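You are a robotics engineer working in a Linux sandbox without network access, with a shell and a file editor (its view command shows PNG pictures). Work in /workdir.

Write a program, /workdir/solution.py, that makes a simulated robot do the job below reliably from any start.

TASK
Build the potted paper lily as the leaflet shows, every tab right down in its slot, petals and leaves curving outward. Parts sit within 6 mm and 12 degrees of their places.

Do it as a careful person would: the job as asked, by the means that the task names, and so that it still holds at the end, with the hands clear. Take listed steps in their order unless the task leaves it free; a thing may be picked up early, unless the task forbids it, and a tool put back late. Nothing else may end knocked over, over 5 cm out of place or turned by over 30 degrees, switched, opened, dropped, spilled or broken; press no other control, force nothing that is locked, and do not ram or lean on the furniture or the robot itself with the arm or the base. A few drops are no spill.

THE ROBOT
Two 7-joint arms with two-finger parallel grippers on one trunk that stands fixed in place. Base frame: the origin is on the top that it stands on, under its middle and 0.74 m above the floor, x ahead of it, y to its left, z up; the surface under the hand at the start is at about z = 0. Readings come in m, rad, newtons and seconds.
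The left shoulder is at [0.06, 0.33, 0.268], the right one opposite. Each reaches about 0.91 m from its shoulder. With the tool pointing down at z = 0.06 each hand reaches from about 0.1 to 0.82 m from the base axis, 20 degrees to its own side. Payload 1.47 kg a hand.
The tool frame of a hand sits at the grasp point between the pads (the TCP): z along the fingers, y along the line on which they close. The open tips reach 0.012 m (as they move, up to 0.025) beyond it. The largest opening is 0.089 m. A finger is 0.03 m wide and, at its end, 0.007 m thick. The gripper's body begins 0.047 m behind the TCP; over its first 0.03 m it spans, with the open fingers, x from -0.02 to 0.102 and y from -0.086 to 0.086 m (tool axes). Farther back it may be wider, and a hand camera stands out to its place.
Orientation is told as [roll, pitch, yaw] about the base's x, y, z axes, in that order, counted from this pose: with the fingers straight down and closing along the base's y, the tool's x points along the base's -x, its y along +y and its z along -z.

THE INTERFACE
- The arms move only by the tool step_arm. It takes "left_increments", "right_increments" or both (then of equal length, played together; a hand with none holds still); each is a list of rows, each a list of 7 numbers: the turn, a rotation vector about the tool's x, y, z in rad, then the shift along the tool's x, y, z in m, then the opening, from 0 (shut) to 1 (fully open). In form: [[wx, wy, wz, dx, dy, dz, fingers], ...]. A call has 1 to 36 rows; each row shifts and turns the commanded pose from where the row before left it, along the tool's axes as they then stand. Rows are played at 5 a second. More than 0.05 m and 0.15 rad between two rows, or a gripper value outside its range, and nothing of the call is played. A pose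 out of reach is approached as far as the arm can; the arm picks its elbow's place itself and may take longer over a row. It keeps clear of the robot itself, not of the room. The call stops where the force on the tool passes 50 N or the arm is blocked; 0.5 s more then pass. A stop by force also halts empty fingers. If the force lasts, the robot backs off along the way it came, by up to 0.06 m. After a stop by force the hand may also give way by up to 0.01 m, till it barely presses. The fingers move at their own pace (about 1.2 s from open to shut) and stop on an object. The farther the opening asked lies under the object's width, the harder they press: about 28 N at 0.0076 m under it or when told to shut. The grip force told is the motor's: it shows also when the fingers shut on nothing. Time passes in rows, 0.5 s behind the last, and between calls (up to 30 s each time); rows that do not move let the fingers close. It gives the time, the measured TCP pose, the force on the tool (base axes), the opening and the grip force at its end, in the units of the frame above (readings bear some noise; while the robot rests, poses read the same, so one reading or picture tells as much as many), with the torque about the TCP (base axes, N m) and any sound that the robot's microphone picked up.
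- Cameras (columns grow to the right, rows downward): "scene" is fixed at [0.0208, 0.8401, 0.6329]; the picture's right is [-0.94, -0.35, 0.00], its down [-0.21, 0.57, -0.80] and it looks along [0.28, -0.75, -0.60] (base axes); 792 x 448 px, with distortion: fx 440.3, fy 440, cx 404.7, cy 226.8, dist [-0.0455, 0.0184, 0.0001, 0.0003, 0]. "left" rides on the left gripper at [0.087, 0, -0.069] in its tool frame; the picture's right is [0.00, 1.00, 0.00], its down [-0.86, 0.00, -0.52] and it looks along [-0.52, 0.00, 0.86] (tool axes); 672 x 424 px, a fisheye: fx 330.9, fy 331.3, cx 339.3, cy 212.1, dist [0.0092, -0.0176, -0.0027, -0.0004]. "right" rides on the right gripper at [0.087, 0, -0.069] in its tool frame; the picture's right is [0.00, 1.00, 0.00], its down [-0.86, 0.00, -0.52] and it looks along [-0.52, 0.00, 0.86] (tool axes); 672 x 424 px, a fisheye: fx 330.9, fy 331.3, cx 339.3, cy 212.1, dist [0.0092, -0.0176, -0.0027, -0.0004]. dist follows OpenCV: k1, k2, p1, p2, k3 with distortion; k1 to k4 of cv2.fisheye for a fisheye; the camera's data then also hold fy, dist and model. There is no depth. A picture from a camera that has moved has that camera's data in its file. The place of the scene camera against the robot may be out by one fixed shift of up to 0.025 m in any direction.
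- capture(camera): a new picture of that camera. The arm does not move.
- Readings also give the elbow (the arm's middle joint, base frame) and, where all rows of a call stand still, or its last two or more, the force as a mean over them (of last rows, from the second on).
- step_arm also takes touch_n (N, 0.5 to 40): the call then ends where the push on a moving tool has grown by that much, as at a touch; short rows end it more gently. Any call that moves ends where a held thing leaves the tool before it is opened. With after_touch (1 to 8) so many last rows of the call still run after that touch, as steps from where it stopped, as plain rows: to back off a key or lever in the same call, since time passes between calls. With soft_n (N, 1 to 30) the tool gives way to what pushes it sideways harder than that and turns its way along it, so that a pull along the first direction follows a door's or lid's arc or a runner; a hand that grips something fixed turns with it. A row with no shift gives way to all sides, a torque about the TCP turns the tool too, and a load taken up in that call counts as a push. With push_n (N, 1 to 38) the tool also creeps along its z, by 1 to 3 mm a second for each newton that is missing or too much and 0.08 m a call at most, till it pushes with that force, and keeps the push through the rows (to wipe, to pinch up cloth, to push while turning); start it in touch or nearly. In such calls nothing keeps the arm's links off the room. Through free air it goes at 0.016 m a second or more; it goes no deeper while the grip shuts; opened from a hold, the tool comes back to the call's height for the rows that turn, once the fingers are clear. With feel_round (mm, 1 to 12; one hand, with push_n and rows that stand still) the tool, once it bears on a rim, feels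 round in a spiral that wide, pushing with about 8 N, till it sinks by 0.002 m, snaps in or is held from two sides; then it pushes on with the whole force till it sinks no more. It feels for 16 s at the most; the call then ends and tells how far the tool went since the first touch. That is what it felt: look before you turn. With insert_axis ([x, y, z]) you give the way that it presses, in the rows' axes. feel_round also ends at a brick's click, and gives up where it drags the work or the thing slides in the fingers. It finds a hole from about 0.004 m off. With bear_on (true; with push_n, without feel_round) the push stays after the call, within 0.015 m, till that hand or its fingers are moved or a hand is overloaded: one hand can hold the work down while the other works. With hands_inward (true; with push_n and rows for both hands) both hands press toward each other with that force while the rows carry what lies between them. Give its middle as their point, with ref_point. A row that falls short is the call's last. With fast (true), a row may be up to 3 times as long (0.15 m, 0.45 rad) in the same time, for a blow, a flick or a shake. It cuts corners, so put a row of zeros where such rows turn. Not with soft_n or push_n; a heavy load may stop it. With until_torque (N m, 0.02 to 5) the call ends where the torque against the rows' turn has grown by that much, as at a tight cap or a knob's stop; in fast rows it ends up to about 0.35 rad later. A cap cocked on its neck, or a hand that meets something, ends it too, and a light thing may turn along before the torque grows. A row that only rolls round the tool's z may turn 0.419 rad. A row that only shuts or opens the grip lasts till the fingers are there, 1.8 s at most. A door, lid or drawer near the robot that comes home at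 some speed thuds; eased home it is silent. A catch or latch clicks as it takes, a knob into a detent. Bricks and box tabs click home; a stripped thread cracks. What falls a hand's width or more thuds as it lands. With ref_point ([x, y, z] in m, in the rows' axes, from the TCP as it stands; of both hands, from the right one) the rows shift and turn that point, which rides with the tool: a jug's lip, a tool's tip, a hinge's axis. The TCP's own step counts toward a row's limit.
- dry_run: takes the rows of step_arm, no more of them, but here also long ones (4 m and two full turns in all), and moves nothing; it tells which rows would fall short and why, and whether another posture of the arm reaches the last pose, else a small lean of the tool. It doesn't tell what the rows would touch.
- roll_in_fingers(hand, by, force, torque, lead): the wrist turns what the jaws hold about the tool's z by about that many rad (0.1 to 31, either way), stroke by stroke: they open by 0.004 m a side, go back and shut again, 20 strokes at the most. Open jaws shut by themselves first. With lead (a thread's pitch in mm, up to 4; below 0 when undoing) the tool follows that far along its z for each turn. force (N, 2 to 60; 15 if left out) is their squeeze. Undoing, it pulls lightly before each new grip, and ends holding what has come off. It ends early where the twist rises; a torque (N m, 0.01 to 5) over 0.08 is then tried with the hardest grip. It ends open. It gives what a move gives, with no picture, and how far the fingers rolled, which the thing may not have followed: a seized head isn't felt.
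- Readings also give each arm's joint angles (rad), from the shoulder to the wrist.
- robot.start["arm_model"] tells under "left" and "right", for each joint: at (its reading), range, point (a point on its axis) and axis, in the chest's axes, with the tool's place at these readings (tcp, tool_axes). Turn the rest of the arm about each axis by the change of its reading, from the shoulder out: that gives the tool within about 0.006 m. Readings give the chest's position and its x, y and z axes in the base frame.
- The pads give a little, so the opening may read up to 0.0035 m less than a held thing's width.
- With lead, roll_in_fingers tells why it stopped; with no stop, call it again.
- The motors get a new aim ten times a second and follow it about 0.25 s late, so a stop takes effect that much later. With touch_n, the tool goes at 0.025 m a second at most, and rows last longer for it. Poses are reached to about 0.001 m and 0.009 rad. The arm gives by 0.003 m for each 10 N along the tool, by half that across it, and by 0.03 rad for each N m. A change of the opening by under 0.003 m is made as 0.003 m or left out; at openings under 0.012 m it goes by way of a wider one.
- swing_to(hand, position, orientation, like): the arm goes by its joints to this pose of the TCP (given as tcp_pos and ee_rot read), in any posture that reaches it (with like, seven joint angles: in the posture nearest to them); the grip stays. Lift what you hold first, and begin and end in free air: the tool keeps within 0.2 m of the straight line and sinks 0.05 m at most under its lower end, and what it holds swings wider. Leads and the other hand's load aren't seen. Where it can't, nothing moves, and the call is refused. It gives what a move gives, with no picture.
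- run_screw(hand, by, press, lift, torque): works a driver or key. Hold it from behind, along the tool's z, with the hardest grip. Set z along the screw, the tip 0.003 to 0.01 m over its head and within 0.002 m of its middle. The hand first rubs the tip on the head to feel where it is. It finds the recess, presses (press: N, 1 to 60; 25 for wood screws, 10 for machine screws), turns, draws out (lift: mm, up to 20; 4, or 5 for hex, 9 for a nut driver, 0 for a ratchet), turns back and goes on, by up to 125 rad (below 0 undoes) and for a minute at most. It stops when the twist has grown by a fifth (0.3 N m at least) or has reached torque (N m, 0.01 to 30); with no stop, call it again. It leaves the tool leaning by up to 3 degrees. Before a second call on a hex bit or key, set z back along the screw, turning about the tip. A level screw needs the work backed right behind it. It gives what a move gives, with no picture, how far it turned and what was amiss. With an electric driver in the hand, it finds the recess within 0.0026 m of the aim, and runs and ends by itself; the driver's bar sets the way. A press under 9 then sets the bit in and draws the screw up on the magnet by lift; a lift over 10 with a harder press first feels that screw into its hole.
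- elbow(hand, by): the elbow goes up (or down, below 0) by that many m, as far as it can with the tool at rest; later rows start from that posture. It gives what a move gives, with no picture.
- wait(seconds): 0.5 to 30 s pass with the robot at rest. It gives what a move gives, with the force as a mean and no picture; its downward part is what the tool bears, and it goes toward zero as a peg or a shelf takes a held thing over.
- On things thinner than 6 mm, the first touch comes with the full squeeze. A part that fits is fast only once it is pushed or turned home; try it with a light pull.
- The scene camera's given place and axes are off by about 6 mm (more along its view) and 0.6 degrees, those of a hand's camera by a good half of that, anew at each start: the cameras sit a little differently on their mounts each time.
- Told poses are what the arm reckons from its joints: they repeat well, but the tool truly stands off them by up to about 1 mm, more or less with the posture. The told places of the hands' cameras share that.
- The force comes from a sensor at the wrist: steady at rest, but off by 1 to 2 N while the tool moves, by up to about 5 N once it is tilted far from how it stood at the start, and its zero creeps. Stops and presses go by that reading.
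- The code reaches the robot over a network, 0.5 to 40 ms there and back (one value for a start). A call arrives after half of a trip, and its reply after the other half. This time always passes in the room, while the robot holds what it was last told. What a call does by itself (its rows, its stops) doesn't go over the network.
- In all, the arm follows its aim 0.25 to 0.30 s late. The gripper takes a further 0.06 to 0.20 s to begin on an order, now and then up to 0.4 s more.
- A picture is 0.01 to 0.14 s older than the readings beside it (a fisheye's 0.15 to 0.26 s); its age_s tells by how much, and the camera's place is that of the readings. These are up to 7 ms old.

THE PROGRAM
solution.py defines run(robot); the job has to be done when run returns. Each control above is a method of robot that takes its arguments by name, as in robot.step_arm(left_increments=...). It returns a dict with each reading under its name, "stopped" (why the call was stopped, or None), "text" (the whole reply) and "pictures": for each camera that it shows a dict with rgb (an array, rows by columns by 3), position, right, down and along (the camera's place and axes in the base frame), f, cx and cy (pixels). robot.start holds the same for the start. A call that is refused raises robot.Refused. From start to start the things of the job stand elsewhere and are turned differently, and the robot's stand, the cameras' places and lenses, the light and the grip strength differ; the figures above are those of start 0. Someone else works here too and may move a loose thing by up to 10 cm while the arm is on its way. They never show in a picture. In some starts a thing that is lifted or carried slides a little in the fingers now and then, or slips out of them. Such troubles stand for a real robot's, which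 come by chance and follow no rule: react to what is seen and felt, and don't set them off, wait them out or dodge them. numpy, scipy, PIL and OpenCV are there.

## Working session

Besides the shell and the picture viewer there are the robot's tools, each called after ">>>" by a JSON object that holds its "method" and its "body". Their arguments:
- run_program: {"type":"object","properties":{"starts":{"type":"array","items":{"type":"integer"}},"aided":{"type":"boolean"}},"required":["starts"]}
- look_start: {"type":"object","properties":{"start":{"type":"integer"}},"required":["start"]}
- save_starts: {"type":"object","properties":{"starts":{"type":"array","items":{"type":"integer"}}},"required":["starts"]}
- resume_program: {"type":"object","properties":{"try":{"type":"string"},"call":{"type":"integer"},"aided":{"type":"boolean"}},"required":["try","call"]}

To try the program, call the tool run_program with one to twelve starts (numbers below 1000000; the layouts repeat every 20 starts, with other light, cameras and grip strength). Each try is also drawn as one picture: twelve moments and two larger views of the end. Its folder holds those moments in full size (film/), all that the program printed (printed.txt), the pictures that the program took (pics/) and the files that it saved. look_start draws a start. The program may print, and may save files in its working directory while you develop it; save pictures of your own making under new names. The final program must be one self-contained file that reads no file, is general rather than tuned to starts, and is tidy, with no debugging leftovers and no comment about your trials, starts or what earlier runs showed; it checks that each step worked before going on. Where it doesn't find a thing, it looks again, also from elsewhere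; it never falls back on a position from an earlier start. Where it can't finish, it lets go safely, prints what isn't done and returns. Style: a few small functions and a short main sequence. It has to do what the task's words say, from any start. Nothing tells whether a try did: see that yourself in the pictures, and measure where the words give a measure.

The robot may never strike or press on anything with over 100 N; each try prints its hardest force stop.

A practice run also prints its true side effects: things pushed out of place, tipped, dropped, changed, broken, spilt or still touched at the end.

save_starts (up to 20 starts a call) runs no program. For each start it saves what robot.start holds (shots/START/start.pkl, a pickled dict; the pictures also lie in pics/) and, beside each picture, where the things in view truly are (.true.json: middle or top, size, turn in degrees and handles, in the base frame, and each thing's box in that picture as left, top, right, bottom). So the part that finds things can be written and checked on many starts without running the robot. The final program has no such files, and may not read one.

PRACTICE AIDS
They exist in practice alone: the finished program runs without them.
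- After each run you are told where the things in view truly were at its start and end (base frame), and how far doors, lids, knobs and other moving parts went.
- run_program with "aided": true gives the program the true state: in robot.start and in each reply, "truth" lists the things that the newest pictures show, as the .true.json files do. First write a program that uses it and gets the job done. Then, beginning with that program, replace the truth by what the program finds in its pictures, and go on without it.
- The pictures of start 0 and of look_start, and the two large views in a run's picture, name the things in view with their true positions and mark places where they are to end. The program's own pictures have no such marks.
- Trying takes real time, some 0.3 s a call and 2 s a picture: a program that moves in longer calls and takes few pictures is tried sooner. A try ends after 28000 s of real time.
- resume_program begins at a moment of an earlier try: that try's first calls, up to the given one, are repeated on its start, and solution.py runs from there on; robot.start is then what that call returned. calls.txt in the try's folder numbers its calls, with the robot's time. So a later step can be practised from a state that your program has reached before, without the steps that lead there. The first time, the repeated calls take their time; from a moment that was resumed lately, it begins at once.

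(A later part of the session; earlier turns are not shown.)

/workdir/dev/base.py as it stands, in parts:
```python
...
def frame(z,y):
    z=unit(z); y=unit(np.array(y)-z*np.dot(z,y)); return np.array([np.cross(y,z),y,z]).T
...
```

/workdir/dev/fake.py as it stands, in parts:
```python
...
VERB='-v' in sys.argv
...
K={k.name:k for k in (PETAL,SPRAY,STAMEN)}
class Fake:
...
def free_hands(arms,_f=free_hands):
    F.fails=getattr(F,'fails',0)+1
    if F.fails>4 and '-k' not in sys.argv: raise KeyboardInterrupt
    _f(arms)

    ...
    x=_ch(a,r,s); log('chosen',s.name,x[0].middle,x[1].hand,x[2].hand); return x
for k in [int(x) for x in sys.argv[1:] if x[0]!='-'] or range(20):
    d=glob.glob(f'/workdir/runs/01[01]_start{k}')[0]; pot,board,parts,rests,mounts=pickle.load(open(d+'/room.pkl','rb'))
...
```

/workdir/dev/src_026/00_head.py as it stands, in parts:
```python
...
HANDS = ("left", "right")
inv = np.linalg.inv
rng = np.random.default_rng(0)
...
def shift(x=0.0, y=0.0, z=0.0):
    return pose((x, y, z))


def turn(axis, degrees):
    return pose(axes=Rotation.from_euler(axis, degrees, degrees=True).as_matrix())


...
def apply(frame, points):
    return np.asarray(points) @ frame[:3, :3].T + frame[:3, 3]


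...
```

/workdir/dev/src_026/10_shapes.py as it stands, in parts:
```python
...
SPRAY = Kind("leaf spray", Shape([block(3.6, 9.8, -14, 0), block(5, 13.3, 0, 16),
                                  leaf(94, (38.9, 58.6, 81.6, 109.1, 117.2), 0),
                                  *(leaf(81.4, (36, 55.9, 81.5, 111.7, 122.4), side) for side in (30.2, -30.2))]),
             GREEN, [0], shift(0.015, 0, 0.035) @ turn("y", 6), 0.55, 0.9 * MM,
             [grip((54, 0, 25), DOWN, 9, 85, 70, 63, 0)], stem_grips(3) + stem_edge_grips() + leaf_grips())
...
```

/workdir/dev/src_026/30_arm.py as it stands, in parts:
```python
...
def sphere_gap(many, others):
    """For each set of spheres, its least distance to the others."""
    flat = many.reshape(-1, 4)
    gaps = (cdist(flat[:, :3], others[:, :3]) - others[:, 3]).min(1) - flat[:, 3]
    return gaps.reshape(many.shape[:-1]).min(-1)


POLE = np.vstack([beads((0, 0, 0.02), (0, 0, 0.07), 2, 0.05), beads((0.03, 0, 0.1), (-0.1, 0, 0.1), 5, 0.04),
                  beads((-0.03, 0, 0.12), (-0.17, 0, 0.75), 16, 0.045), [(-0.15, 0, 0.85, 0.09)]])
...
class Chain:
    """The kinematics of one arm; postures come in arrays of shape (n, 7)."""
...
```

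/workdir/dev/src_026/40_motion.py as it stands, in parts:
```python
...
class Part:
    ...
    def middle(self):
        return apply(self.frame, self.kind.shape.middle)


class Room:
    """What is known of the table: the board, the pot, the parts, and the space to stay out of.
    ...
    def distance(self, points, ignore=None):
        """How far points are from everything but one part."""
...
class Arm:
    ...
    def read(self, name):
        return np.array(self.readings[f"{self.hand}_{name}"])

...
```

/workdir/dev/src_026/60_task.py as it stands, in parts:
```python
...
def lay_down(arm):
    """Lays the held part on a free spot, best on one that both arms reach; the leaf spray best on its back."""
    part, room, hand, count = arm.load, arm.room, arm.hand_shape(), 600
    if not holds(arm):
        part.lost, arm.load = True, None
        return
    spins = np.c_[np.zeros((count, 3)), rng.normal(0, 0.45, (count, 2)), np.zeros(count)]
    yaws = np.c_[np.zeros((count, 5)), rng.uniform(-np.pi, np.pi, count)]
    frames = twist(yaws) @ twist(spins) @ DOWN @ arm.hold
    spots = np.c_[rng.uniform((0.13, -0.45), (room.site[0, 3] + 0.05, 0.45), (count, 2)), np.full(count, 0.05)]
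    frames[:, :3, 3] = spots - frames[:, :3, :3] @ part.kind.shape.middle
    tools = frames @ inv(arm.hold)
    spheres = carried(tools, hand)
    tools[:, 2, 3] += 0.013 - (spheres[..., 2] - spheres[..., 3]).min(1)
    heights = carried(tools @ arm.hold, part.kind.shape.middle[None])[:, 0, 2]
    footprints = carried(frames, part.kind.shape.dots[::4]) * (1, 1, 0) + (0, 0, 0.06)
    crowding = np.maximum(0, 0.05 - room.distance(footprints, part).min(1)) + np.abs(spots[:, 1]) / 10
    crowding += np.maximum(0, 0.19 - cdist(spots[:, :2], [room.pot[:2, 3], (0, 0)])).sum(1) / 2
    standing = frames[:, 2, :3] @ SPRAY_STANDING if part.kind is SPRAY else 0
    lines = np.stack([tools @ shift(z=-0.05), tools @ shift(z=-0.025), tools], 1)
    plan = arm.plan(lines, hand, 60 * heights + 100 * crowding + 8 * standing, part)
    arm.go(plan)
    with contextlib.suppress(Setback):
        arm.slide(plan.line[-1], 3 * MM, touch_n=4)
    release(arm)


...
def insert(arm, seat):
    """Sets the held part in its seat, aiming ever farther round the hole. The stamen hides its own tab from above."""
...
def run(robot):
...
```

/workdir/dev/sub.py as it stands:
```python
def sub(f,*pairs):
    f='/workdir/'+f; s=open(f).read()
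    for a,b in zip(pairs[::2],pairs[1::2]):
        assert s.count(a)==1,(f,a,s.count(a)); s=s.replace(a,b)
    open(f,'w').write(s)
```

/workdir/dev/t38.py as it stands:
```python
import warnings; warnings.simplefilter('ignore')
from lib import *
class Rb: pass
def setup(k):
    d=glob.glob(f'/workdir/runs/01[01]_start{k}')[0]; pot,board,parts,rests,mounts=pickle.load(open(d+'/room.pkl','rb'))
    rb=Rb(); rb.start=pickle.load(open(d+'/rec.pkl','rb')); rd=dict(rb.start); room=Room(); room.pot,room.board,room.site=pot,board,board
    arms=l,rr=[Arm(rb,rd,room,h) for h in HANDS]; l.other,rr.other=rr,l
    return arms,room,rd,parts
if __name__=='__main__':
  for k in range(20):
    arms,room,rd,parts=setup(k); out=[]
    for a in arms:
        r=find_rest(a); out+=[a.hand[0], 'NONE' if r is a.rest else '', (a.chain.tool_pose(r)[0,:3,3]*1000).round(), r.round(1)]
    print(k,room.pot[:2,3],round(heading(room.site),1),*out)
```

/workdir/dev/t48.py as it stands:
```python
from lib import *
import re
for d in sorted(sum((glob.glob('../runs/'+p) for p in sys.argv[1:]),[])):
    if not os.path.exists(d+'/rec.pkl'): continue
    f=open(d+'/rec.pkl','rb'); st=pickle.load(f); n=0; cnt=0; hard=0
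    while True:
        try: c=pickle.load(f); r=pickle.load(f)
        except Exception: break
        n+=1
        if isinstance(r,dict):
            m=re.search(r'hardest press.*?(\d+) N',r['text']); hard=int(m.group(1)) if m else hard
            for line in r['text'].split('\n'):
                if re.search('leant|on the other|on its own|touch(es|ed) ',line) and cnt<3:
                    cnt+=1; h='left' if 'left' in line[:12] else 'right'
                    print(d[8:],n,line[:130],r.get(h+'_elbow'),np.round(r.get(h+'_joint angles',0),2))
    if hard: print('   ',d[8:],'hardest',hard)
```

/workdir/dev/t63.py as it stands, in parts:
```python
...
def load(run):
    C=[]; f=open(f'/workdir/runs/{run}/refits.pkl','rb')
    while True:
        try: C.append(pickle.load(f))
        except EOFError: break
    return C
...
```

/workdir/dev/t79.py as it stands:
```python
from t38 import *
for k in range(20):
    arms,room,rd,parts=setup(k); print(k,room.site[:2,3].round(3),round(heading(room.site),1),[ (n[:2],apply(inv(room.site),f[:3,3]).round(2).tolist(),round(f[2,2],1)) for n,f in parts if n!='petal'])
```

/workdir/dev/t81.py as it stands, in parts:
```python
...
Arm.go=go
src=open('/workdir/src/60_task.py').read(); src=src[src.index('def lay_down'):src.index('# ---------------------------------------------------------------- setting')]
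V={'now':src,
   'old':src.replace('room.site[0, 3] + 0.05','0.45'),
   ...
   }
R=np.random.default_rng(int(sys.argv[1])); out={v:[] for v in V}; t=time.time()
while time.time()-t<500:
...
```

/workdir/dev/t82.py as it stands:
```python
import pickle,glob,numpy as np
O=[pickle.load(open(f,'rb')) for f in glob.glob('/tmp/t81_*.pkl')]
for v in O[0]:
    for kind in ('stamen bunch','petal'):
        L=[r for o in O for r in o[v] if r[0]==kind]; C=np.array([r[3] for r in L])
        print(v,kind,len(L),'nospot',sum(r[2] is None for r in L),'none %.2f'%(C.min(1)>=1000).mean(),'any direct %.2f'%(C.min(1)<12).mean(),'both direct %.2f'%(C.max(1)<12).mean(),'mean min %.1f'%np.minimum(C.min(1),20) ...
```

```bash
cd /workdir/dev; python3 - <<'E'
s=open('t81.py').read(); a=s.index("V={'now'"); b=s.index("R=np.random")
s=s[:a]+'''V={'old':src.replace('room.site[0, 3] + 0.05','0.45'),
   'rel':src.replace('room.site[0, 3] + 0.05','room.site[0, 3] + 0.14'),
   'rel22':src.replace('room.site[0, 3] + 0.05','room.site[0, 3] + 0.14').replace("np.maximum(0, 0.19 - cdist","np.maximum(0, (0.19, 0.22) - cdist"),
   }
'''+s[b:]
open('t81.py','w').write(s)
E
rm /tmp/t81_*; export OMP_NUM_THREADS=1; python3 t81.py 3 & python3 t81.py 4; wait; python3 t82.py
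```

```text
old stamen bunch 36 nospot 0 none 0.00 any direct 0.97 both direct 0.97 mean min 2.8 z 0.029
old petal 42 nospot 0 none 0.00 any direct 0.98 both direct 0.93 mean min 7.0 z 0.033
rel stamen bunch 36 nospot 0 none 0.00 any direct 0.92 both direct 0.92 mean min 3.3 z 0.029
rel petal 42 nospot 0 none 0.00 any direct 0.95 both direct 0.95 mean min 6.8 z 0.033
rel22 stamen bunch 36 nospot 0 none 0.00 any direct 1.00 both direct 0.94 mean min 2.5 z 0.029
rel22 petal 42 nospot 0 none 0.00 any direct 0.98 both direct 0.98 mean min 6.5 z 0.034
```

View /workdir/runs/026_start984/film.png

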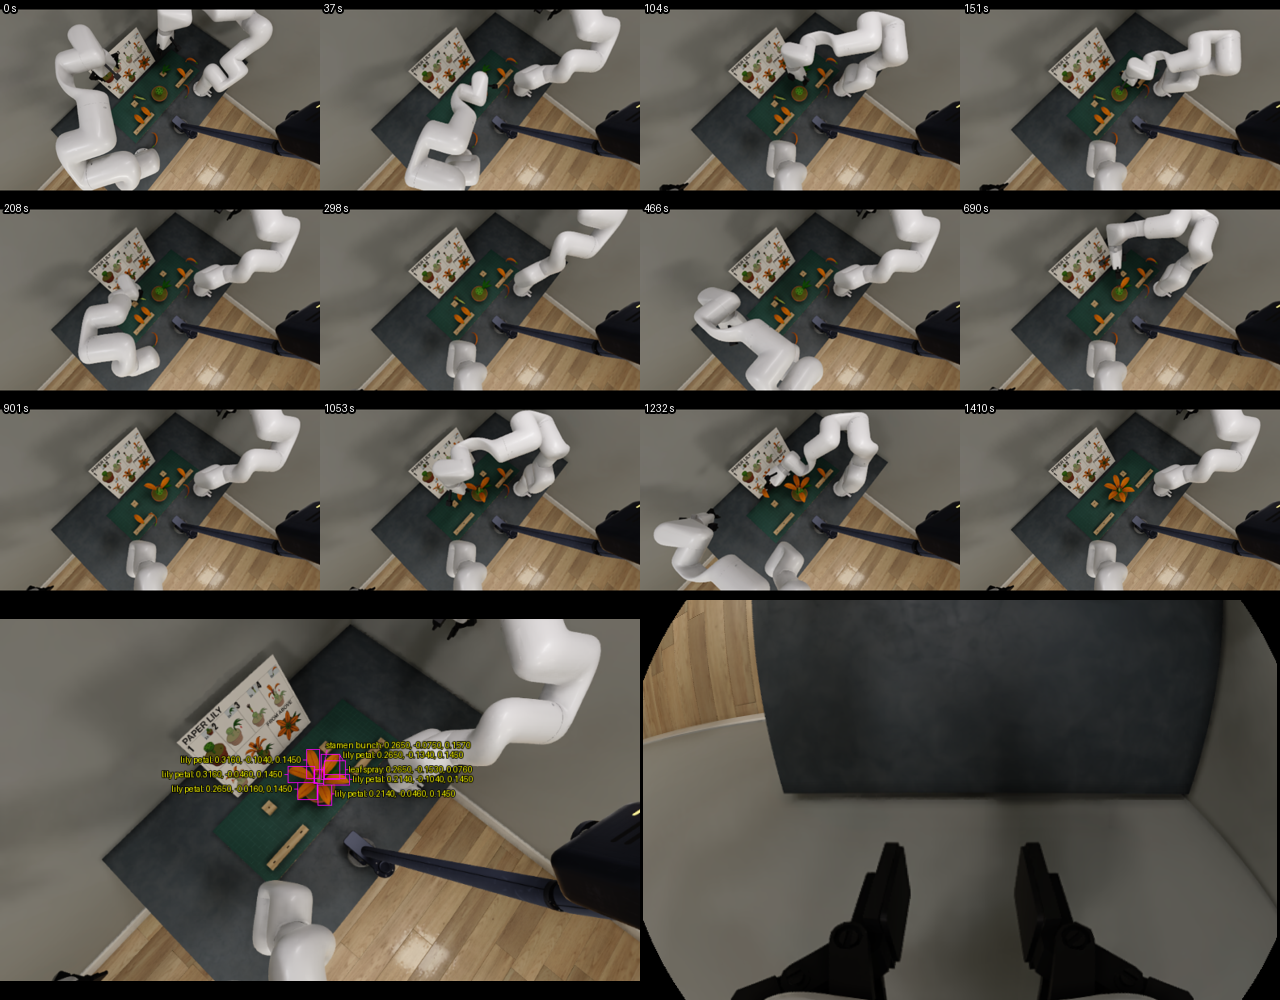

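```bash
cd /workdir/runs/026_start984; ls pics | head -3; awk '$2>185 && $2<560 {printf "%s:%s:%s ", $1,int($2),substr($4,1,2)}' calls.txt; echo; python3 - <<'E'
import json,glob
for f in sorted(glob.glob('pics/*.json')):
    j=json.load(open(f)); 
    if 'position' in j and j['position'][2]<.2: print(f[5:-5],[round(x,2) for x in j['position']],end='; ')
E
```

```text
000_left.json
000_left.png
000_right.json
111:186:st 112:189:sw 113:190:sw 114:191:wa 115:191:ca 116:193:st 117:194:wa 118:194:ca 119:196:st 120:199:st 121:203:st 122:204:st 123:207:st 124:209:sw 125:211:sw 126:213:sw 127:216:sw 128:218:sw 129:219:wa 130:219:ca 131:220:sw 132:222:sw 133:223:wa 134:223:ca 135:226:sw 136:228:sw 137:230:sw 138:232:sw 139:233:wa 140:233:ca 141:234:sw 142:236:sw 143:238:sw 144:239:sw 145:240:wa 146:240:ca 147:252:sw 148:255:st 149:256:sw 150:258:sw 151:259:wa 152:259:ca 153:261:st 154:262:wa 155:262:ca 156:263:st 157:266:st 158:270:st 159:271:st 160:274:st 161:275:st 162:277:sw 163:278:sw 164:279:sw 165:281:sw 166:284:sw 167:286:sw 168:287:wa 169:287:ca 170:289:sw 171:290:sw 172:291:wa 173:291:ca 174:293:sw 175:295:sw 176:297:sw 177:299:sw 178:300:sw 179:301:wa 180:301:ca 181:304:sw 182:307:sw 183:308:wa 184:308:ca 185:320:sw 186:322:st 187:324:sw 188:327:sw 189:328:wa 190:328:ca 191:329:st 192:330:wa 193:330:ca 194:331:st 195:334:st 196:338:st 197:339:st 198:340:st 199:342:st 200:343:sw 201:345:sw 202:348:sw 203:349:wa 204:349:ca 205:350:sw 206:352:sw 207:353:wa 208:353:ca 209:355:sw 210:358:sw 211:359:sw 212:360:sw 213:361:wa 214:361:ca 215:363:sw 216:364:sw 217:366:sw 218:367:wa 219:367:ca 220:377:st 221:380:sw 222:382:sw 223:383:wa 224:383:ca 225:384:st 226:385:wa 227:385:ca 228:387:st 229:390:st 230:394:st 231:395:st 232:396:st 233:397:st 234:400:sw 235:402:sw 236:403:sw 237:407:sw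 238:408:wa 239:408:ca 240:410:sw 241:411:sw 242:413:wa 243:413:ca 244:415:sw 245:417:sw 246:419:sw 247:420:sw 248:421:wa 249:421:ca 250:423:sw 251:424:sw 252:426:sw 253:427:sw 254:428:wa 255:428:ca 256:436:st 257:439:sw 258:441:sw 259:442:wa 260:442:ca 261:444:st 262:445:wa 263:445:ca 264:446:st 265:449:st 266:453:st 267:454:st 268:455:st 269:457:st 270:459:sw 271:462:sw 272:466:sw 273:467:wa 274:467:ca 275:469:sw 276:470:sw 277:471:wa 278:471:ca 279:474:sw 280:476:sw 281:478:sw 282:479:sw 283:480:wa 284:480:ca 285:482:sw 286:484:sw 287:485:wa 288:485:ca 289:495:sw 290:498:st 291:499:sw 292:501:sw 293:502:wa 294:502:ca 295:503:st 296:504:wa 297:504:ca 298:505:st 299:508:st 300:512:st 301:513:st 302:514:st 303:517:st 304:517:st 305:520:sw 306:522:sw 307:524:sw 308:525:wa 309:525:ca 310:527:sw 311:528:wa 312:528:ca 313:531:sw 314:534:st 315:536:st 316:537:st 317:538:st 318:540:st 319:541:st 320:542:st 321:544:st 322:545:st 323:547:st 324:548:st 325:549:st 326:551:st 327:552:st 328:553:st 329:555:st 330:556:st 331:558:st 332:559:st 
072_right [0.36, -0.2, 0.19]; 075_right [0.39, -0.2, 0.2]; 124_right [0.25, -0.09, 0.2]; 137_left [0.46, 0.08, 0.15]; 140_left [0.47, 0.06, 0.16]; 179_left [0.46, 0.09, 0.15]; 182_left [0.47, 0.06, 0.16]; 221_left [0.45, 0.07, 0.15]; 224_left [0.46, 0.04, 0.16]; 258_right [0.45, 0.07, 0.15]; 261_right [0.46, 0.04, 0.16]; 297_right [0.42, 0.06, 0.17]; 300_right [0.42, 0.03, 0.18]; 333_left [0.49, 0.07, 0.12]; 336_left [0.49, 0.04, 0.13]; 438_right [0.16, -0.48, 0.17]; 441_right [0.17, -0.45, 0.18]; 509_right [0.07, 0.18, 0.18]; 512_right [0.07, 0.15, 0.2]; 555_left [0.07, 0.17, 0.14]; 558_left [0.09, 0.19, 0.16]; 564_left [0.02, 0.14, 0.1]; 567_left [0.03, 0.17, 0.12]; 688_right [0.08, -0.2, 0.17]; 691_right [0.09, -0.17, 0.17]; 737_right [0.26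, 0.18, 0.16]; 740_right [0.27, 0.21, 0.17]; 
```

```bash
cd /workdir/runs/026_start984; python3 - <<'E'
import cv2,numpy as np
T=[]
for n in ('137_left','179_left','221_left','258_right','297_right','333_left'):
    im=cv2.imread(f'pics/{n}.png'); im=(255*(im/255.)**.75).astype(np.uint8)[60:400,150:530]; cv2.putText(im,n,(5,18),0,.6,(255,255,255),2); T.append(im)
cv2.imwrite('/workdir/view/984.png',np.vstack([np.hstack(T[:3]),np.hstack(T[3:])]))
E
```

```text
(no output)
```

View /workdir/view/984.png

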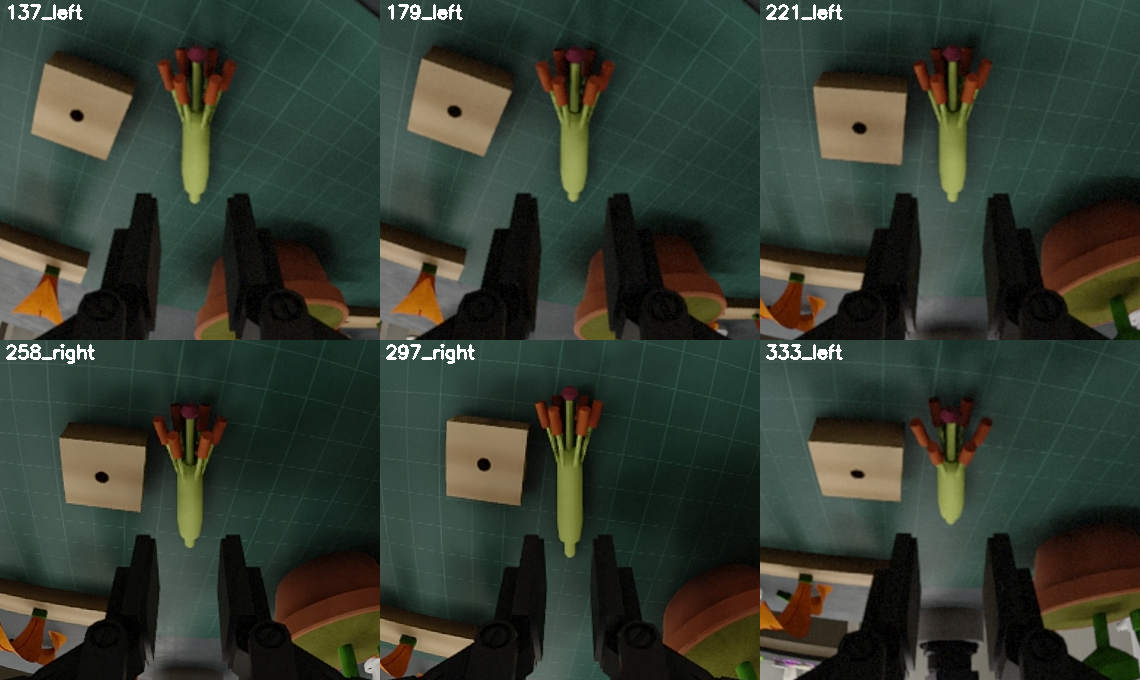

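```bash
cd /workdir && python3 - <<'E'
import sys; sys.path.insert(0,'dev')
from sub import sub
sub('src/60_task.py',
"""    spots = np.c_[rng.uniform((0.13, -0.45), (room.site[0, 3] + 0.05, 0.45), (count, 2)), np.full(count, 0.05)]
""","""    farthest = room.site[0, 3] + (0.05 if part.kind is SPRAY else 0.14)
    spots = np.c_[rng.uniform((0.13, -0.45), (farthest, 0.45), (count, 2)), np.full(count, 0.05)]
""","np.maximum(0, 0.19 - cdist","np.maximum(0, (0.19, 0.22) - cdist")
E
rm -rf dev/src_027; cp -r src dev/src_027; dev/build.sh dev/debug.py
```

```text
1733 solution.py
```

>>> {"method": "run_program", "body": {"starts": [984,1152,1173,1194,1215,1236,1257,1278,1299,1302,1327,1346], "aided": true}}

```text
start 984: the program ran to its end; ended at 1107 s after 620 calls; force stops 0; side effects: none; picture: runs/027_start984/film.png
truly, at the start (base frame, m): leaf spray middle [0.36, -0.266, 0.035], turned -90.0 degrees; stamen bunch middle [0.367, 0.039, 0.019], turned 26.0 degrees; lily petal middle [0.25, 0.085, 0.048], turned 0.0 degrees; lily petal middle [0.25, 0.155, 0.048], turned 0.0 degrees; lily petal middle [0.091, 0.198, 0.008], turned -6.0 degrees; lily petal middle [0.145, -0.227, 0.017], turned -2.0 degrees; lily petal middle [0.25, -0.305, 0.048], turned 0.0 degrees; lily petal middle [0.255, -0.452, 0.018], turned 80.0 degrees; lily pot middle [0.265, -0.075, 0.065], turned -90.0 degrees; lily leaflet middle [0.581, -0.064, 0.133], turned -89.0 degrees; lily project board middle [0.31, -0.075, 0.012], turned -90.0 degrees
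truly, at the end (base frame, m): leaf spray middle [0.265, -0.153, 0.076], turned -90.0 degrees; stamen bunch middle [0.265, -0.075, 0.157], turned -135.0 degrees; lily petal middle [0.265, -0.133, 0.145], turned -90.0 degrees; lily petal middle [0.217, -0.046, 0.147], turned 150.0 degrees; lily petal middle [0.265, -0.016, 0.145], turned 90.0 degrees; lily petal middle [0.214, -0.104, 0.145], turned -150.0 degrees; lily petal middle [0.316, -0.104, 0.145], turned -30.0 degrees; lily petal middle [0.316, -0.046, 0.145], turned 30.0 degrees
Trying again: the petal has to be laid where it can be taken better
Trying again: the petal has to be laid where it can be taken better
The lily is built.
real 1859 calls 620

start 1152: the program ran to its end; ended at 999 s after 569 calls; force stops 0; side effects: none; picture: runs/027_start1152/film.png
truly, at the start (base frame, m): leaf spray middle [0.41, -0.016, 0.035], turned -90.0 degrees; stamen bunch middle [0.371, 0.312, 0.019], turned -36.0 degrees; lily petal middle [0.192, 0.239, 0.014], turned -71.0 degrees; lily petal middle [0.3, 0.405, 0.048], turned 0.0 degrees; lily petal middle [0.109, 0.456, 0.008], turned -78.0 degrees; lily petal middle [0.3, 0.015, 0.048], turned 0.0 degrees; lily petal middle [0.148, -0.016, 0.008], turned -52.0 degrees; lily petal middle [0.3, -0.125, 0.048], turned 0.0 degrees; lily leaflet middle [0.634, 0.192, 0.133], turned -88.0 degrees; lily pot middle [0.315, 0.175, 0.065], turned -90.0 degrees; lily project board middle [0.36, 0.175, 0.012], turned -90.0 degrees
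truly, at the end (base frame, m): leaf spray middle [0.315, 0.097, 0.076], turned -90.0 degrees; stamen bunch middle [0.315, 0.176, 0.157], turned 135.0 degrees; lily petal middle [0.366, 0.205, 0.145], turned 30.0 degrees; lily petal middle [0.264, 0.204, 0.145], turned 150.0 degrees; lily petal middle [0.264, 0.146, 0.145], turned -150.0 degrees; lily petal middle [0.315, 0.117, 0.145], turned -90.0 degrees; lily petal middle [0.366, 0.146, 0.145], turned -30.0 degrees; lily petal middle [0.315, 0.231, 0.147], turned 90.0 degrees
The lily is built.
real 1692 calls 569

start 1173: the program ran to its end; ended at 1203 s after 668 calls; force stops 0; side effects: none; picture: runs/027_start1173/film.png
truly, at the start (base frame, m): leaf spray middle [0.41, -0.116, 0.035], turned -90.0 degrees; stamen bunch middle [0.477, 0.059, 0.018], turned -58.0 degrees; lily petal middle [0.198, 0.186, 0.01], turned 157.0 degrees; lily petal middle [0.3, 0.305, 0.048], turned 0.0 degrees; lily petal middle [0.225, 0.479, 0.032], turned -153.0 degrees; lily petal middle [0.3, -0.085, 0.048], turned 0.0 degrees; lily petal middle [0.176, -0.071, 0.008], turned -23.0 degrees; lily petal middle [0.189, -0.269, 0.015], turned 29.0 degrees; lily pot middle [0.315, 0.075, 0.065], turned -90.0 degrees; lily project board middle [0.36, 0.075, 0.012], turned -90.0 degrees; lily leaflet middle [0.635, 0.075, 0.133], turned -90.0 degrees
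truly, at the end (base frame, m): leaf spray middle [0.315, -0.003, 0.076], turned -90.0 degrees; stamen bunch middle [0.315, 0.075, 0.157], turned 134.0 degrees; lily petal middle [0.366, 0.104, 0.145], turned 30.0 degrees; lily petal middle [0.264, 0.105, 0.145], turned 150.0 degrees; lily petal middle [0.366, 0.046, 0.145], turned -30.0 degrees; lily petal middle [0.315, 0.017, 0.145], turned -90.0 degrees; lily petal middle [0.264, 0.046, 0.145], turned -150.0 degrees; lily petal middle [0.315, 0.134, 0.145], turned 90.0 degrees
Trying again: the left arm stopped (left hand): the held thing left the tool; the commanded pose is now the measured one
Trying again: the petal slipped from the left hand
Trying again: the petal has to be laid where it can be taken better
Trying again: the left arm stopped (left hand): the held thing left the tool; the commanded pose is now the measured one
Trying again: the petal slipped from the left hand
Trying again: the right hand cannot get at the petal
The lily is built.
real 1961 calls 668

start 1194: the program ran to its end; ended at 978 s after 578 calls; force stops 0; side effects: none; picture: runs/027_start1194/film.png
truly, at the start (base frame, m): leaf spray middle [0.41, -0.216, 0.035], turned -90.0 degrees; stamen bunch middle [0.418, 0.002, 0.019], turned -179.0 degrees; lily petal middle [0.3, 0.135, 0.048], turned 0.0 degrees; lily petal middle [0.06, 0.164, 0.008], turned -35.0 degrees; lily petal middle [0.449, 0.38, 0.014], turned 166.0 degrees; lily petal middle [0.168, -0.123, 0.008], turned -20.0 degrees; lily petal middle [0.3, -0.255, 0.048], turned 0.0 degrees; lily petal middle [0.3, -0.325, 0.048], turned 0.0 degrees; lily pot middle [0.315, -0.025, 0.065], turned -90.0 degrees; lily leaflet middle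 [0.637, -0.007, 0.133], turned -93.0 degrees; lily project board middle [0.36, -0.025, 0.012], turned -90.0 degrees
truly, at the end (base frame, m): leaf spray middle [0.315, -0.103, 0.076], turned -90.0 degrees; stamen bunch middle [0.315, -0.025, 0.157], turned 135.0 degrees; lily petal middle [0.315, -0.083, 0.145], turned -90.0 degrees; lily petal middle [0.264, -0.054, 0.145], turned -150.0 degrees; lily petal middle [0.366, -0.054, 0.145], turned -30.0 degrees; lily petal middle [0.264, 0.004, 0.145], turned 150.0 degrees; lily petal middle [0.366, 0.004, 0.145], turned 30.0 degrees; lily petal middle [0.315, 0.034, 0.145], turned 90.0 degrees
Trying again: the petal has to be laid where it can be taken better
The lily is built.
real 1622 calls 578

start 1215: the program ran to its end; ended at 1238 s after 664 calls; force stops 0; side effects: none; picture: runs/027_start1215/film.png
truly, at the start (base frame, m): leaf spray middle [0.36, -0.266, 0.035], turned -90.0 degrees; stamen bunch middle [0.402, 0.058, 0.019], turned 2.0 degrees; lily petal middle [0.25, 0.085, 0.048], turned 0.0 degrees; lily petal middle [0.25, 0.155, 0.048], turned 0.0 degrees; lily petal middle [0.25, 0.225, 0.048], turned 0.0 degrees; lily petal middle [0.25, -0.235, 0.048], turned 0.0 degrees; lily petal middle [0.14, -0.163, 0.014], turned -99.0 degrees; lily petal middle [0.075, -0.46, 0.008], turned -18.0 degrees; lily leaflet middle [0.576, -0.065, 0.133], turned -89.0 degrees; lily pot middle [0.265, -0.075, 0.065], turned -90.0 degrees; lily project board middle [0.31, -0.075, 0.012], turned -90.0 degrees
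truly, at the end (base frame, m): leaf spray middle [0.265, -0.153, 0.076], turned -90.0 degrees; stamen bunch middle [0.265, -0.075, 0.157], turned -134.0 degrees; lily petal middle [0.265, -0.134, 0.145], turned -90.0 degrees; lily petal middle [0.214, -0.045, 0.145], turned 150.0 degrees; lily petal middle [0.316, -0.046, 0.145], turned 30.0 degrees; lily petal middle [0.265, -0.016, 0.145], turned 90.0 degrees; lily petal middle [0.316, -0.104, 0.145], turned -30.0 degrees; lily petal middle [0.214, -0.104, 0.145], turned -150.0 degrees
Trying again: the petal has to be laid where it can be taken better
Trying again: the petal has to be laid where it can be taken better
Trying again: the petal has to be laid where it can be taken better
The lily is built.
real 2012 calls 664

start 1236: the program ran to its end; ended at 1171 s after 674 calls; force stops 0; side effects: none; picture: runs/027_start1236/film.png
truly, at the start (base frame, m): leaf spray middle [0.41, -0.216, 0.035], turned -90.0 degrees; stamen bunch middle [0.414, -0.141, 0.019], turned -112.0 degrees; lily petal middle [0.3, 0.135, 0.048], turned 0.0 degrees; lily petal middle [0.3, 0.205, 0.048], turned 0.0 degrees; lily petal middle [0.3, 0.275, 0.048], turned 0.0 degrees; lily petal middle [0.3, -0.185, 0.048], turned 0.0 degrees; lily petal middle [0.109, -0.157, 0.008], turned -46.0 degrees; lily petal middle [0.249, -0.423, 0.014], turned -21.0 degrees; lily pot middle [0.315, -0.025, 0.065], turned -90.0 degrees; lily project board middle [0.36, -0.025, 0.012], turned -90.0 degrees; lily leaflet middle [0.631, -0.008, 0.133], turned -91.0 degrees
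truly, at the end (base frame, m): leaf spray middle [0.315, -0.103, 0.076], turned -90.0 degrees; stamen bunch middle [0.315, -0.025, 0.157], turned -135.0 degrees; lily petal middle [0.315, -0.083, 0.145], turned -90.0 degrees; lily petal middle [0.364, -0.053, 0.147], turned -30.0 degrees; lily petal middle [0.315, 0.034, 0.145], turned 90.0 degrees; lily petal middle [0.264, -0.054, 0.145], turned -150.0 degrees; lily petal middle [0.264, 0.005, 0.145], turned 150.0 degrees; lily petal middle [0.366, 0.004, 0.145], turned 30.0 degrees
Trying again: the stamen bunch has to be laid where it can be taken better
Trying again: the petal has to be laid where it can be taken better
Trying again: the petal has to be laid where it can be taken better
The lily is built.
real 1860 calls 674

start 1257: the program ran to its end; ended at 822 s after 491 calls; force stops 0; side effects: none; picture: runs/027_start1257/film.png
truly, at the start (base frame, m): leaf spray middle [0.36, -0.266, 0.035], turned -90.0 degrees; stamen bunch middle [0.433, -0.011, 0.018], turned 82.0 degrees; lily petal middle [0.25, 0.085, 0.048], turned 0.0 degrees; lily petal middle [0.25, 0.155, 0.048], turned 0.0 degrees; lily petal middle [0.278, 0.314, 0.008], turned -143.0 degrees; lily petal middle [0.25, -0.235, 0.048], turned 0.0 degrees; lily petal middle [0.25, -0.305, 0.048], turned 0.0 degrees; lily petal middle [0.25, -0.375, 0.048], turned 0.0 degrees; lily leaflet middle [0.592, -0.034, 0.133], turned -92.0 degrees; lily pot middle [0.265, -0.075, 0.065], turned -90.0 degrees; lily project board middle [0.31, -0.075, 0.012], turned -90.0 degrees
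truly, at the end (base frame, m): leaf spray middle [0.265, -0.153, 0.076], turned -90.0 degrees; stamen bunch middle [0.265, -0.075, 0.157], turned -135.0 degrees; lily petal middle [0.316, -0.045, 0.145], turned 30.0 degrees; lily petal middle [0.214, -0.104, 0.145], turned -150.0 degrees; lily petal middle [0.214, -0.045, 0.145], turned 150.0 degrees; lily petal middle [0.265, -0.133, 0.145], turned -90.0 degrees; lily petal middle [0.265, -0.016, 0.145], turned 90.0 degrees; lily petal middle [0.316, -0.104, 0.145], turned -30.0 degrees
The lily is built.
real 1489 calls 491

start 1278: the program ran to its end; ended at 960 s after 555 calls; force stops 0; side effects: none; picture: runs/027_start1278/film.png
truly, at the start (base frame, m): leaf spray middle [0.41, -0.416, 0.035], turned -90.0 degrees; stamen bunch middle [0.426, -0.153, 0.019], turned 112.0 degrees; lily petal middle [0.156, -0.082, 0.008], turned -101.0 degrees; lily petal middle [0.3, 0.005, 0.048], turned 0.0 degrees; lily petal middle [0.216, 0.211, 0.008], turned -80.0 degrees; lily petal middle [0.3, -0.385, 0.048], turned 0.0 degrees; lily petal middle [0.3, -0.455, 0.048], turned 0.0 degrees; lily petal middle [0.148, -0.489, 0.008], turned -28.0 degrees; lily pot middle [0.315, -0.225, 0.065], turned -90.0 degrees; lily leaflet middle [0.636, -0.315, 0.133], turned -92.0 degrees; lily project board middle [0.36, -0.225, 0.012], turned -90.0 degrees
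truly, at the end (base frame, m): leaf spray middle [0.315, -0.303, 0.076], turned -90.0 degrees; stamen bunch middle [0.315, -0.225, 0.157], turned -134.0 degrees; lily petal middle [0.264, -0.254, 0.145], turned -150.0 degrees; lily petal middle [0.264, -0.196, 0.145], turned 150.0 degrees; lily petal middle [0.315, -0.166, 0.145], turned 90.0 degrees; lily petal middle [0.315, -0.281, 0.147], turned -90.0 degrees; lily petal middle [0.366, -0.254, 0.145], turned -30.0 degrees; lily petal middle [0.366, -0.195, 0.145], turned 30.0 degrees
The lily is built.
real 1650 calls 555

start 1299: the program ran to its end; ended at 1013 s after 619 calls; force stops 0; side effects: none; picture: runs/027_start1299/film.png
truly, at the start (base frame, m): leaf spray middle [0.41, -0.316, 0.035], turned -90.0 degrees; stamen bunch middle [0.409, -0.22, 0.025], turned -115.0 degrees; lily petal middle [0.156, -0.087, 0.008], turned -31.0 degrees; lily petal middle [0.3, 0.105, 0.048], turned 0.0 degrees; lily petal middle [0.238, 0.291, 0.01], turned -61.0 degrees; lily petal middle [0.3, -0.285, 0.048], turned 0.0 degrees; lily petal middle [0.3, -0.355, 0.048], turned 0.0 degrees; lily petal middle [0.3, -0.425, 0.048], turned 0.0 degrees; lily leaflet middle [0.63, -0.128, 0.133], turned -91.0 degrees; lily pot middle [0.315, -0.125, 0.065], turned -90.0 degrees; lily project board middle [0.36, -0.125, 0.012], turned -90.0 degrees
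truly, at the end (base frame, m): leaf spray middle [0.315, -0.203, 0.076], turned -90.0 degrees; stamen bunch middle [0.315, -0.125, 0.157], turned 149.0 degrees; lily petal middle [0.366, -0.154, 0.145], turned -30.0 degrees; lily petal middle [0.366, -0.095, 0.145], turned 30.0 degrees; lily petal middle [0.315, -0.066, 0.145], turned 90.0 degrees; lily petal middle [0.315, -0.183, 0.145], turned -90.0 degrees; lily petal middle [0.264, -0.154, 0.145], turned -150.0 degrees; lily petal middle [0.267, -0.096, 0.147], turned 150.0 degrees
The lily is built.
real 1766 calls 619

start 1302: the program ran to its end; ended at 1052 s after 588 calls; force stops 0; side effects: none; picture: runs/027_start1302/film.png
truly, at the start (base frame, m): leaf spray middle [0.36, -0.266, 0.035], turned -90.0 degrees; stamen bunch middle [0.321, 0.12, 0.019], turned 95.0 degrees; lily petal middle [0.25, 0.085, 0.048], turned 0.0 degrees; lily petal middle [0.01, 0.169, 0.008], turned -37.0 degrees; lily petal middle [0.235, 0.321, 0.01], turned 83.0 degrees; lily petal middle [0.25, -0.235, 0.048], turned 0.0 degrees; lily petal middle [0.25, -0.305, 0.048], turned 0.0 degrees; lily petal middle [0.25, -0.375, 0.048], turned 0.0 degrees; lily pot middle [0.265, -0.075, 0.065], turned -90.0 degrees; lily leaflet middle [0.594, -0.045, 0.133], turned -91.0 degrees; lily project board middle [0.31, -0.075, 0.012], turned -90.0 degrees
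truly, at the end (base frame, m): leaf spray middle [0.265, -0.153, 0.076], turned -90.0 degrees; stamen bunch middle [0.265, -0.075, 0.157], turned -134.0 degrees; lily petal middle [0.316, -0.045, 0.145], turned 30.0 degrees; lily petal middle [0.265, -0.016, 0.145], turned 90.0 degrees; lily petal middle [0.214, -0.104, 0.145], turned -150.0 degrees; lily petal middle [0.265, -0.133, 0.145], turned -90.0 degrees; lily petal middle [0.214, -0.045, 0.145], turned 150.0 degrees; lily petal middle [0.316, -0.104, 0.145], turned -30.0 degrees
Trying again: the stamen bunch has to be laid where it can be taken better
Trying again: the petal has to be laid where it can be taken better
The lily is built.
real 1895 calls 588

start 1327: the program ran to its end; ended at 983 s after 556 calls; force stops 0; side effects: none; picture: runs/027_start1327/film.png
truly, at the start (base frame, m): leaf spray middle [0.41, -0.216, 0.035], turned -90.0 degrees; stamen bunch middle [0.493, 0.069, 0.016], turned 10.0 degrees; lily petal middle [0.134, 0.152, 0.008], turned -79.0 degrees; lily petal middle [0.3, 0.205, 0.048], turned 0.0 degrees; lily petal middle [0.3, 0.275, 0.048], turned 0.0 degrees; lily petal middle [0.3, -0.185, 0.048], turned 0.0 degrees; lily petal middle [0.3, -0.255, 0.048], turned 0.0 degrees; lily petal middle [0.186, -0.358, 0.013], turned 4.0 degrees; lily pot middle [0.315, -0.025, 0.065], turned -90.0 degrees; lily project board middle [0.36, -0.025, 0.012], turned -90.0 degrees; lily leaflet middle [0.635, -0.025, 0.133], turned -90.0 degrees
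truly, at the end (base frame, m): leaf spray middle [0.315, -0.103, 0.076], turned -90.0 degrees; stamen bunch middle [0.315, -0.024, 0.157], turned 135.0 degrees; lily petal middle [0.315, 0.034, 0.145], turned 90.0 degrees; lily petal middle [0.264, 0.005, 0.145], turned 150.0 degrees; lily petal middle [0.366, -0.054, 0.145], turned -30.0 degrees; lily petal middle [0.315, -0.083, 0.145], turned -90.0 degrees; lily petal middle [0.366, 0.004, 0.145], turned 30.0 degrees; lily petal middle [0.264, -0.054, 0.145], turned -150.0 degrees
Trying again: the petal has to be laid where it can be taken better
The lily is built.
real 1707 calls 556

start 1346: the program ran to its end; ended at 905 s after 560 calls; force stops 0; side effects: none; picture: runs/027_start1346/film.png
truly, at the start (base frame, m): leaf spray middle [0.41, -0.116, 0.035], turned -90.0 degrees; stamen bunch middle [0.482, 0.126, 0.019], turned -127.0 degrees; lily petal middle [0.159, 0.126, 0.008], turned -21.0 degrees; lily petal middle [0.3, 0.305, 0.048], turned 0.0 degrees; lily petal middle [0.24, 0.451, 0.008], turned -103.0 degrees; lily petal middle [0.176, -0.066, 0.019], turned 37.0 degrees; lily petal middle [0.3, -0.155, 0.048], turned 0.0 degrees; lily petal middle [0.19, -0.209, 0.014], turned -93.0 degrees; lily leaflet middle [0.638, 0.009, 0.133], turned -89.0 degrees; lily pot middle [0.315, 0.075, 0.065], turned -90.0 degrees; lily project board middle [0.36, 0.075, 0.012], turned -90.0 degrees
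truly, at the end (base frame, m): leaf spray middle [0.315, -0.003, 0.076], turned -90.0 degrees; stamen bunch middle [0.315, 0.075, 0.157], turned -135.0 degrees; lily petal middle [0.264, 0.105, 0.145], turned 150.0 degrees; lily petal middle [0.315, 0.131, 0.147], turned 90.0 degrees; lily petal middle [0.315, 0.016, 0.145], turned -90.0 degrees; lily petal middle [0.366, 0.046, 0.145], turned -30.0 degrees; lily petal middle [0.366, 0.104, 0.145], turned 30.0 degrees; lily petal middle [0.264, 0.046, 0.145], turned -150.0 degrees
Trying again: the right hand cannot get at the petal
The lily is built.
real 1575 calls 560
```

```bash
cd /workdir; python3 dev/t48.py 'runs/027*' 2>&1 | tail -5; cat runs/027*/log.txt | grep "SETBACK" | sed 's/row [0-9]*//' | cut -c1-100 | sort | uniq -c | sort -rn; cat runs/027*/log.txt | grep -c "lowered True"; cat runs/027*/log.txt | grep -c "lowered False"; python3 - <<'E'
import pickle,glob,numpy as np
seen={}
for d in sorted(glob.glob('/workdir/runs/02[0-7]_start*')):
    k=int(d.split('start')[1])
    try: f=open(d+'/rec.pkl','rb')
    except FileNotFoundError: continue
    while True:
        try: r=pickle.load(f)
        except Exception: break
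        if isinstance(r,dict):
            for t in r.get('truth',[]):
                if not any(w in t['name'] for w in ('lily','stamen','leaf')): seen.setdefault((k%20,t['name']),{}).setdefault(k,(np.round(t['centre'],2).tolist(),np.round(t.get('size',0),2).tolist()))
for k,v in sorted(seen.items()): print(k,v)
E
```

```text
     11 !! SETBACK the petal has to be laid where it can be taken better
      2 !! SETBACK the stamen bunch has to be laid where it can be taken better
      2 !! SETBACK the right hand cannot get at the petal
      2 !! SETBACK the petal slipped from the left hand
      2 !! SETBACK the left arm stopped (left hand): the held thing left the tool; the commanded pose is now
96
8
(10, 'brown carton') {10: ([0.36, 0.57, -0.2], [0.24, 0.1, 0.0])}
(10, 'brown carton left top flap') {10: ([0.32, 0.66, -0.19], 0)}
(10, 'brown carton left wall') {10: ([0.32, 0.57, -0.19], 0)}
(10, 'shipping label') {10: ([0.28, 0.64, -0.34], [0.08, 0.11, 0.0])}
```

```bash
cd /workdir/dev; python3 - <<'E'
s=open('fake.py').read(); a=s.index("for k in [int(x) for x in sys.argv[1:]")
s=s[:a]+'''ALL=[]
for k in range(20):
    d=glob.glob(f'/workdir/runs/01[01]_start{k}')[0]; pot,board,parts,rests,mounts=pickle.load(open(d+'/room.pkl','rb'))
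    ALL.append((pickle.load(open(d+'/rec.pkl','rb')),pot,board,parts))
for seed in [int(x) for x in sys.argv[1:] if x[0]!='-']:
    R=np.random.default_rng(seed); start=ALL[R.integers(20)][0]
    while True:
        _,pot0,board0,parts0=ALL[R.integers(20)]
        if len(parts0)==8: break
    xy=np.array([R.choice([.265,.315,.365],p=(.4,.4,.2)),R.choice(np.arange(-.275,.23,.05))]); M=shift(*(xy-pot0[:2,3])); pot,board=M@pot0,M@board0
    room=Room(); room.pot,room.board,room.site,room.floor=pot,board,board,0
    room.parts=[Part(K[n],M@f) for n,f in parts0]; body=np.vstack([POLE]+[Chain(start,h).column for h in HANDS]); ok=True
    for p in room.parts:
        if p.frame[2,2]>.95: continue
        f0=p.frame
        for n in range(3000):
            m=apply(f0,p.kind.shape.middle); p.frame=shift(*(m+np.r_[R.normal(0,.03+n*2e-5,2),0]))@turn('z',R.uniform(0,360))@shift(*-m)@f0
            c=apply(p.frame,p.kind.shape.cloud); loc=apply(inv(board),c); on=((np.abs(loc[:,0]-.045)<.15)&(np.abs(loc[:,1])<.37))
            p.frame=shift(z=-(c[:,2]-.008*on).min()+.0003)@p.frame; c=apply(p.frame,p.kind.shape.cloud)
            if room.distance(c,p).min()>0 and sphere_gap(np.c_[c,0*c[:,0]],body)>.01 and loc[:,0].min()>-.33 and np.linalg.norm(c[:,:2]-pot[:2,3],axis=1).min()>.06: break
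    parts=[(p.kind.name,p.frame) for p in room.parts]
    F=Fake(start); t=time.time(); print('== seed',seed,xy.round(3))
    try: run(F)
    except KeyboardInterrupt: print('   ABORT')
    print('   time %.0f'%(time.time()-t),flush=True)
    if VERB: print([(p.kind.name[:2],p.middle.round(3).tolist()) for p in room.parts])
'''
open('fake2.py','w').write(s.replace('F.fails>4','F.fails>9'))
E
cat > all2.sh <<'E'
#!/bin/bash
cd /workdir; export OMP_NUM_THREADS=1
for k in $@; do echo $k; done | xargs -P2 -I{} sh -c 'timeout 700 python3 dev/fake2.py {} > /tmp/fk2_{}.txt 2>&1'
E
chmod +x all2.sh; ./all2.sh $(seq 0 39); echo done
```

```text
Still running in the background as job /tmp/bash_jobs.1000/7f41fb35f300 (pid 12756).
```

```bash
sleep 560; for k in $(seq 0 39); do [ -f /tmp/fk2_$k.txt ] && { grep -v "laid \[\|no route" /tmp/fk2_$k.txt | sed 's/Trying again: //; s/has to be laid.*/relay/; s/The lily is built/OK/' | uniq -c | awk '{$1=$1};1' | sed 's/^1 //' | cut -c1-70 | tr '\n' '|'; echo; }; done
```

```text
== seed 0 [ 0.27 -0.12]|the right hand cannot get at the petal|the left hand cannot get at the petal|the right hand cannot get at the petal|the left hand cannot get at the petal|the right hand cannot get at the petal|the left hand cannot get at the petal|the right hand cannot get at the petal|the left hand cannot get at the petal|the right hand cannot get at the petal|the left hand cannot get at the petal|ABORT|time 161|
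== seed 1 [ 0.36 -0.28]|OK.|time 149|
== seed 2 [ 0.27 -0.07]|the left hand cannot get at the stamen bunch|2 the right hand cannot get at the stamen bunch|2 the left hand cannot get at the stamen bunch|2 the right hand cannot get at the stamen bunch|2 the left hand cannot get at the stamen bunch|the right hand cannot get at the stamen bunch|ABORT|time 119|
== seed 3 [ 0.27 -0.23]|OK.|time 149|
== seed 4 [0.32 0.23]|OK.|time 116|
== seed 5 [ 0.36 -0.03]|the petal relay|OK.|time 84|
== seed 6 [0.27 0.23]|the petal relay|OK.|time 195|
== seed 7 [0.36 0.03]|the right hand cannot get at the petal|2 the left hand cannot get at the petal|2 the right hand cannot get at the petal|2 the left hand cannot get at the petal|2 the right hand cannot get at the petal|the left hand cannot get at the petal|ABORT|time 95|
== seed 8 [ 0.36 -0.23]|the petal relay|OK.|time 119|
== seed 9 [ 0.27 -0.23]|OK.|time 114|
== seed 10 [0.27 0.12]|OK.|time 112|
== seed 11 [0.32 0.03]|OK.|time 124|
== seed 12 [ 0.36 -0.28]|OK.|time 90|
== seed 13 [ 0.36 -0.28]|OK.|time 128|
== seed 14 [ 0.27 -0.28]|the petal relay|the right hand cannot set the petal at 300 degrees as it holds it|2 the left hand cannot set the petal at 300 degrees as it holds it|the right hand cannot set the petal at 300 degrees as it holds it|the petal relay|the right hand cannot set the petal at 300 degrees as it holds it|the left hand cannot set the petal at 300 degrees as it holds it|2 the petal relay|ABORT|time 225|
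== seed 15 [ 0.36 -0.17]|the petal relay|OK.|time 134|
== seed 16 [0.32 0.12]|OK.|time 90|
== seed 17 [ 0.27 -0.03]|the petal relay|OK.|time 148|
== seed 18 [0.32 0.17]|the right hand cannot get at the petal|2 the left hand cannot get at the petal|2 the right hand cannot get at the petal|2 the left hand cannot get at the petal|2 the right hand cannot get at the petal|the left hand cannot get at the petal|ABORT|time 106|
== seed 19 [ 0.36 -0.07]|the petal relay|OK.|time 87|
== seed 20 [0.32 0.17]|OK.|time 87|
== seed 21 [ 0.32 -0.03]|the petal relay|OK.|time 120|
== seed 22 [0.27 0.23]|the petal relay|OK.|time 211|
== seed 23 [ 0.32 -0.17]|2 the left arm finds no free way|the left hand cannot get at the petal|2 the petal relay|OK.|time 284|
== seed 24 [0.32 0.12]|OK.|time 98|
== seed 25 [ 0.27 -0.28]|the right hand cannot set the petal at 300 degrees as it holds it|the left hand cannot set the petal at 300 degrees as it holds it|2 the right hand cannot set the petal at 300 degrees as it holds it|the left hand cannot set the petal at 300 degrees as it holds it|2 the petal relay|the left hand cannot set the petal at 300 degrees as it holds it|the right hand cannot set the petal at 300 degrees as it holds it|the petal relay|ABORT|time 203|
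== seed 26 [ 0.27 -0.07]|OK.|time 84|
== seed 27 [0.27 0.23]|the left hand cannot set the petal at 240 degrees as it holds it|the right hand cannot get at the petal|the left hand cannot get at the petal|the right hand cannot get at the petal|the left hand cannot get at the petal|the right hand cannot get at the petal|the left hand cannot get at the petal|the right hand cannot get at the petal|2 the left hand cannot get at the petal|the right hand cannot get at the petal|ABORT|time 299|
== seed 28 [0.36 0.17]|OK.|time 93|
== seed 29 [ 0.32 -0.17]|OK.|time 124|
== seed 30 [ 0.32 -0.07]|OK.|time 97|
== seed 31 [0.27 0.03]|OK.|time 97|
== seed 32 [0.27 0.03]|the petal relay|OK.|time 116|
== seed 33 [0.32 0.17]|OK.|time 156|
```

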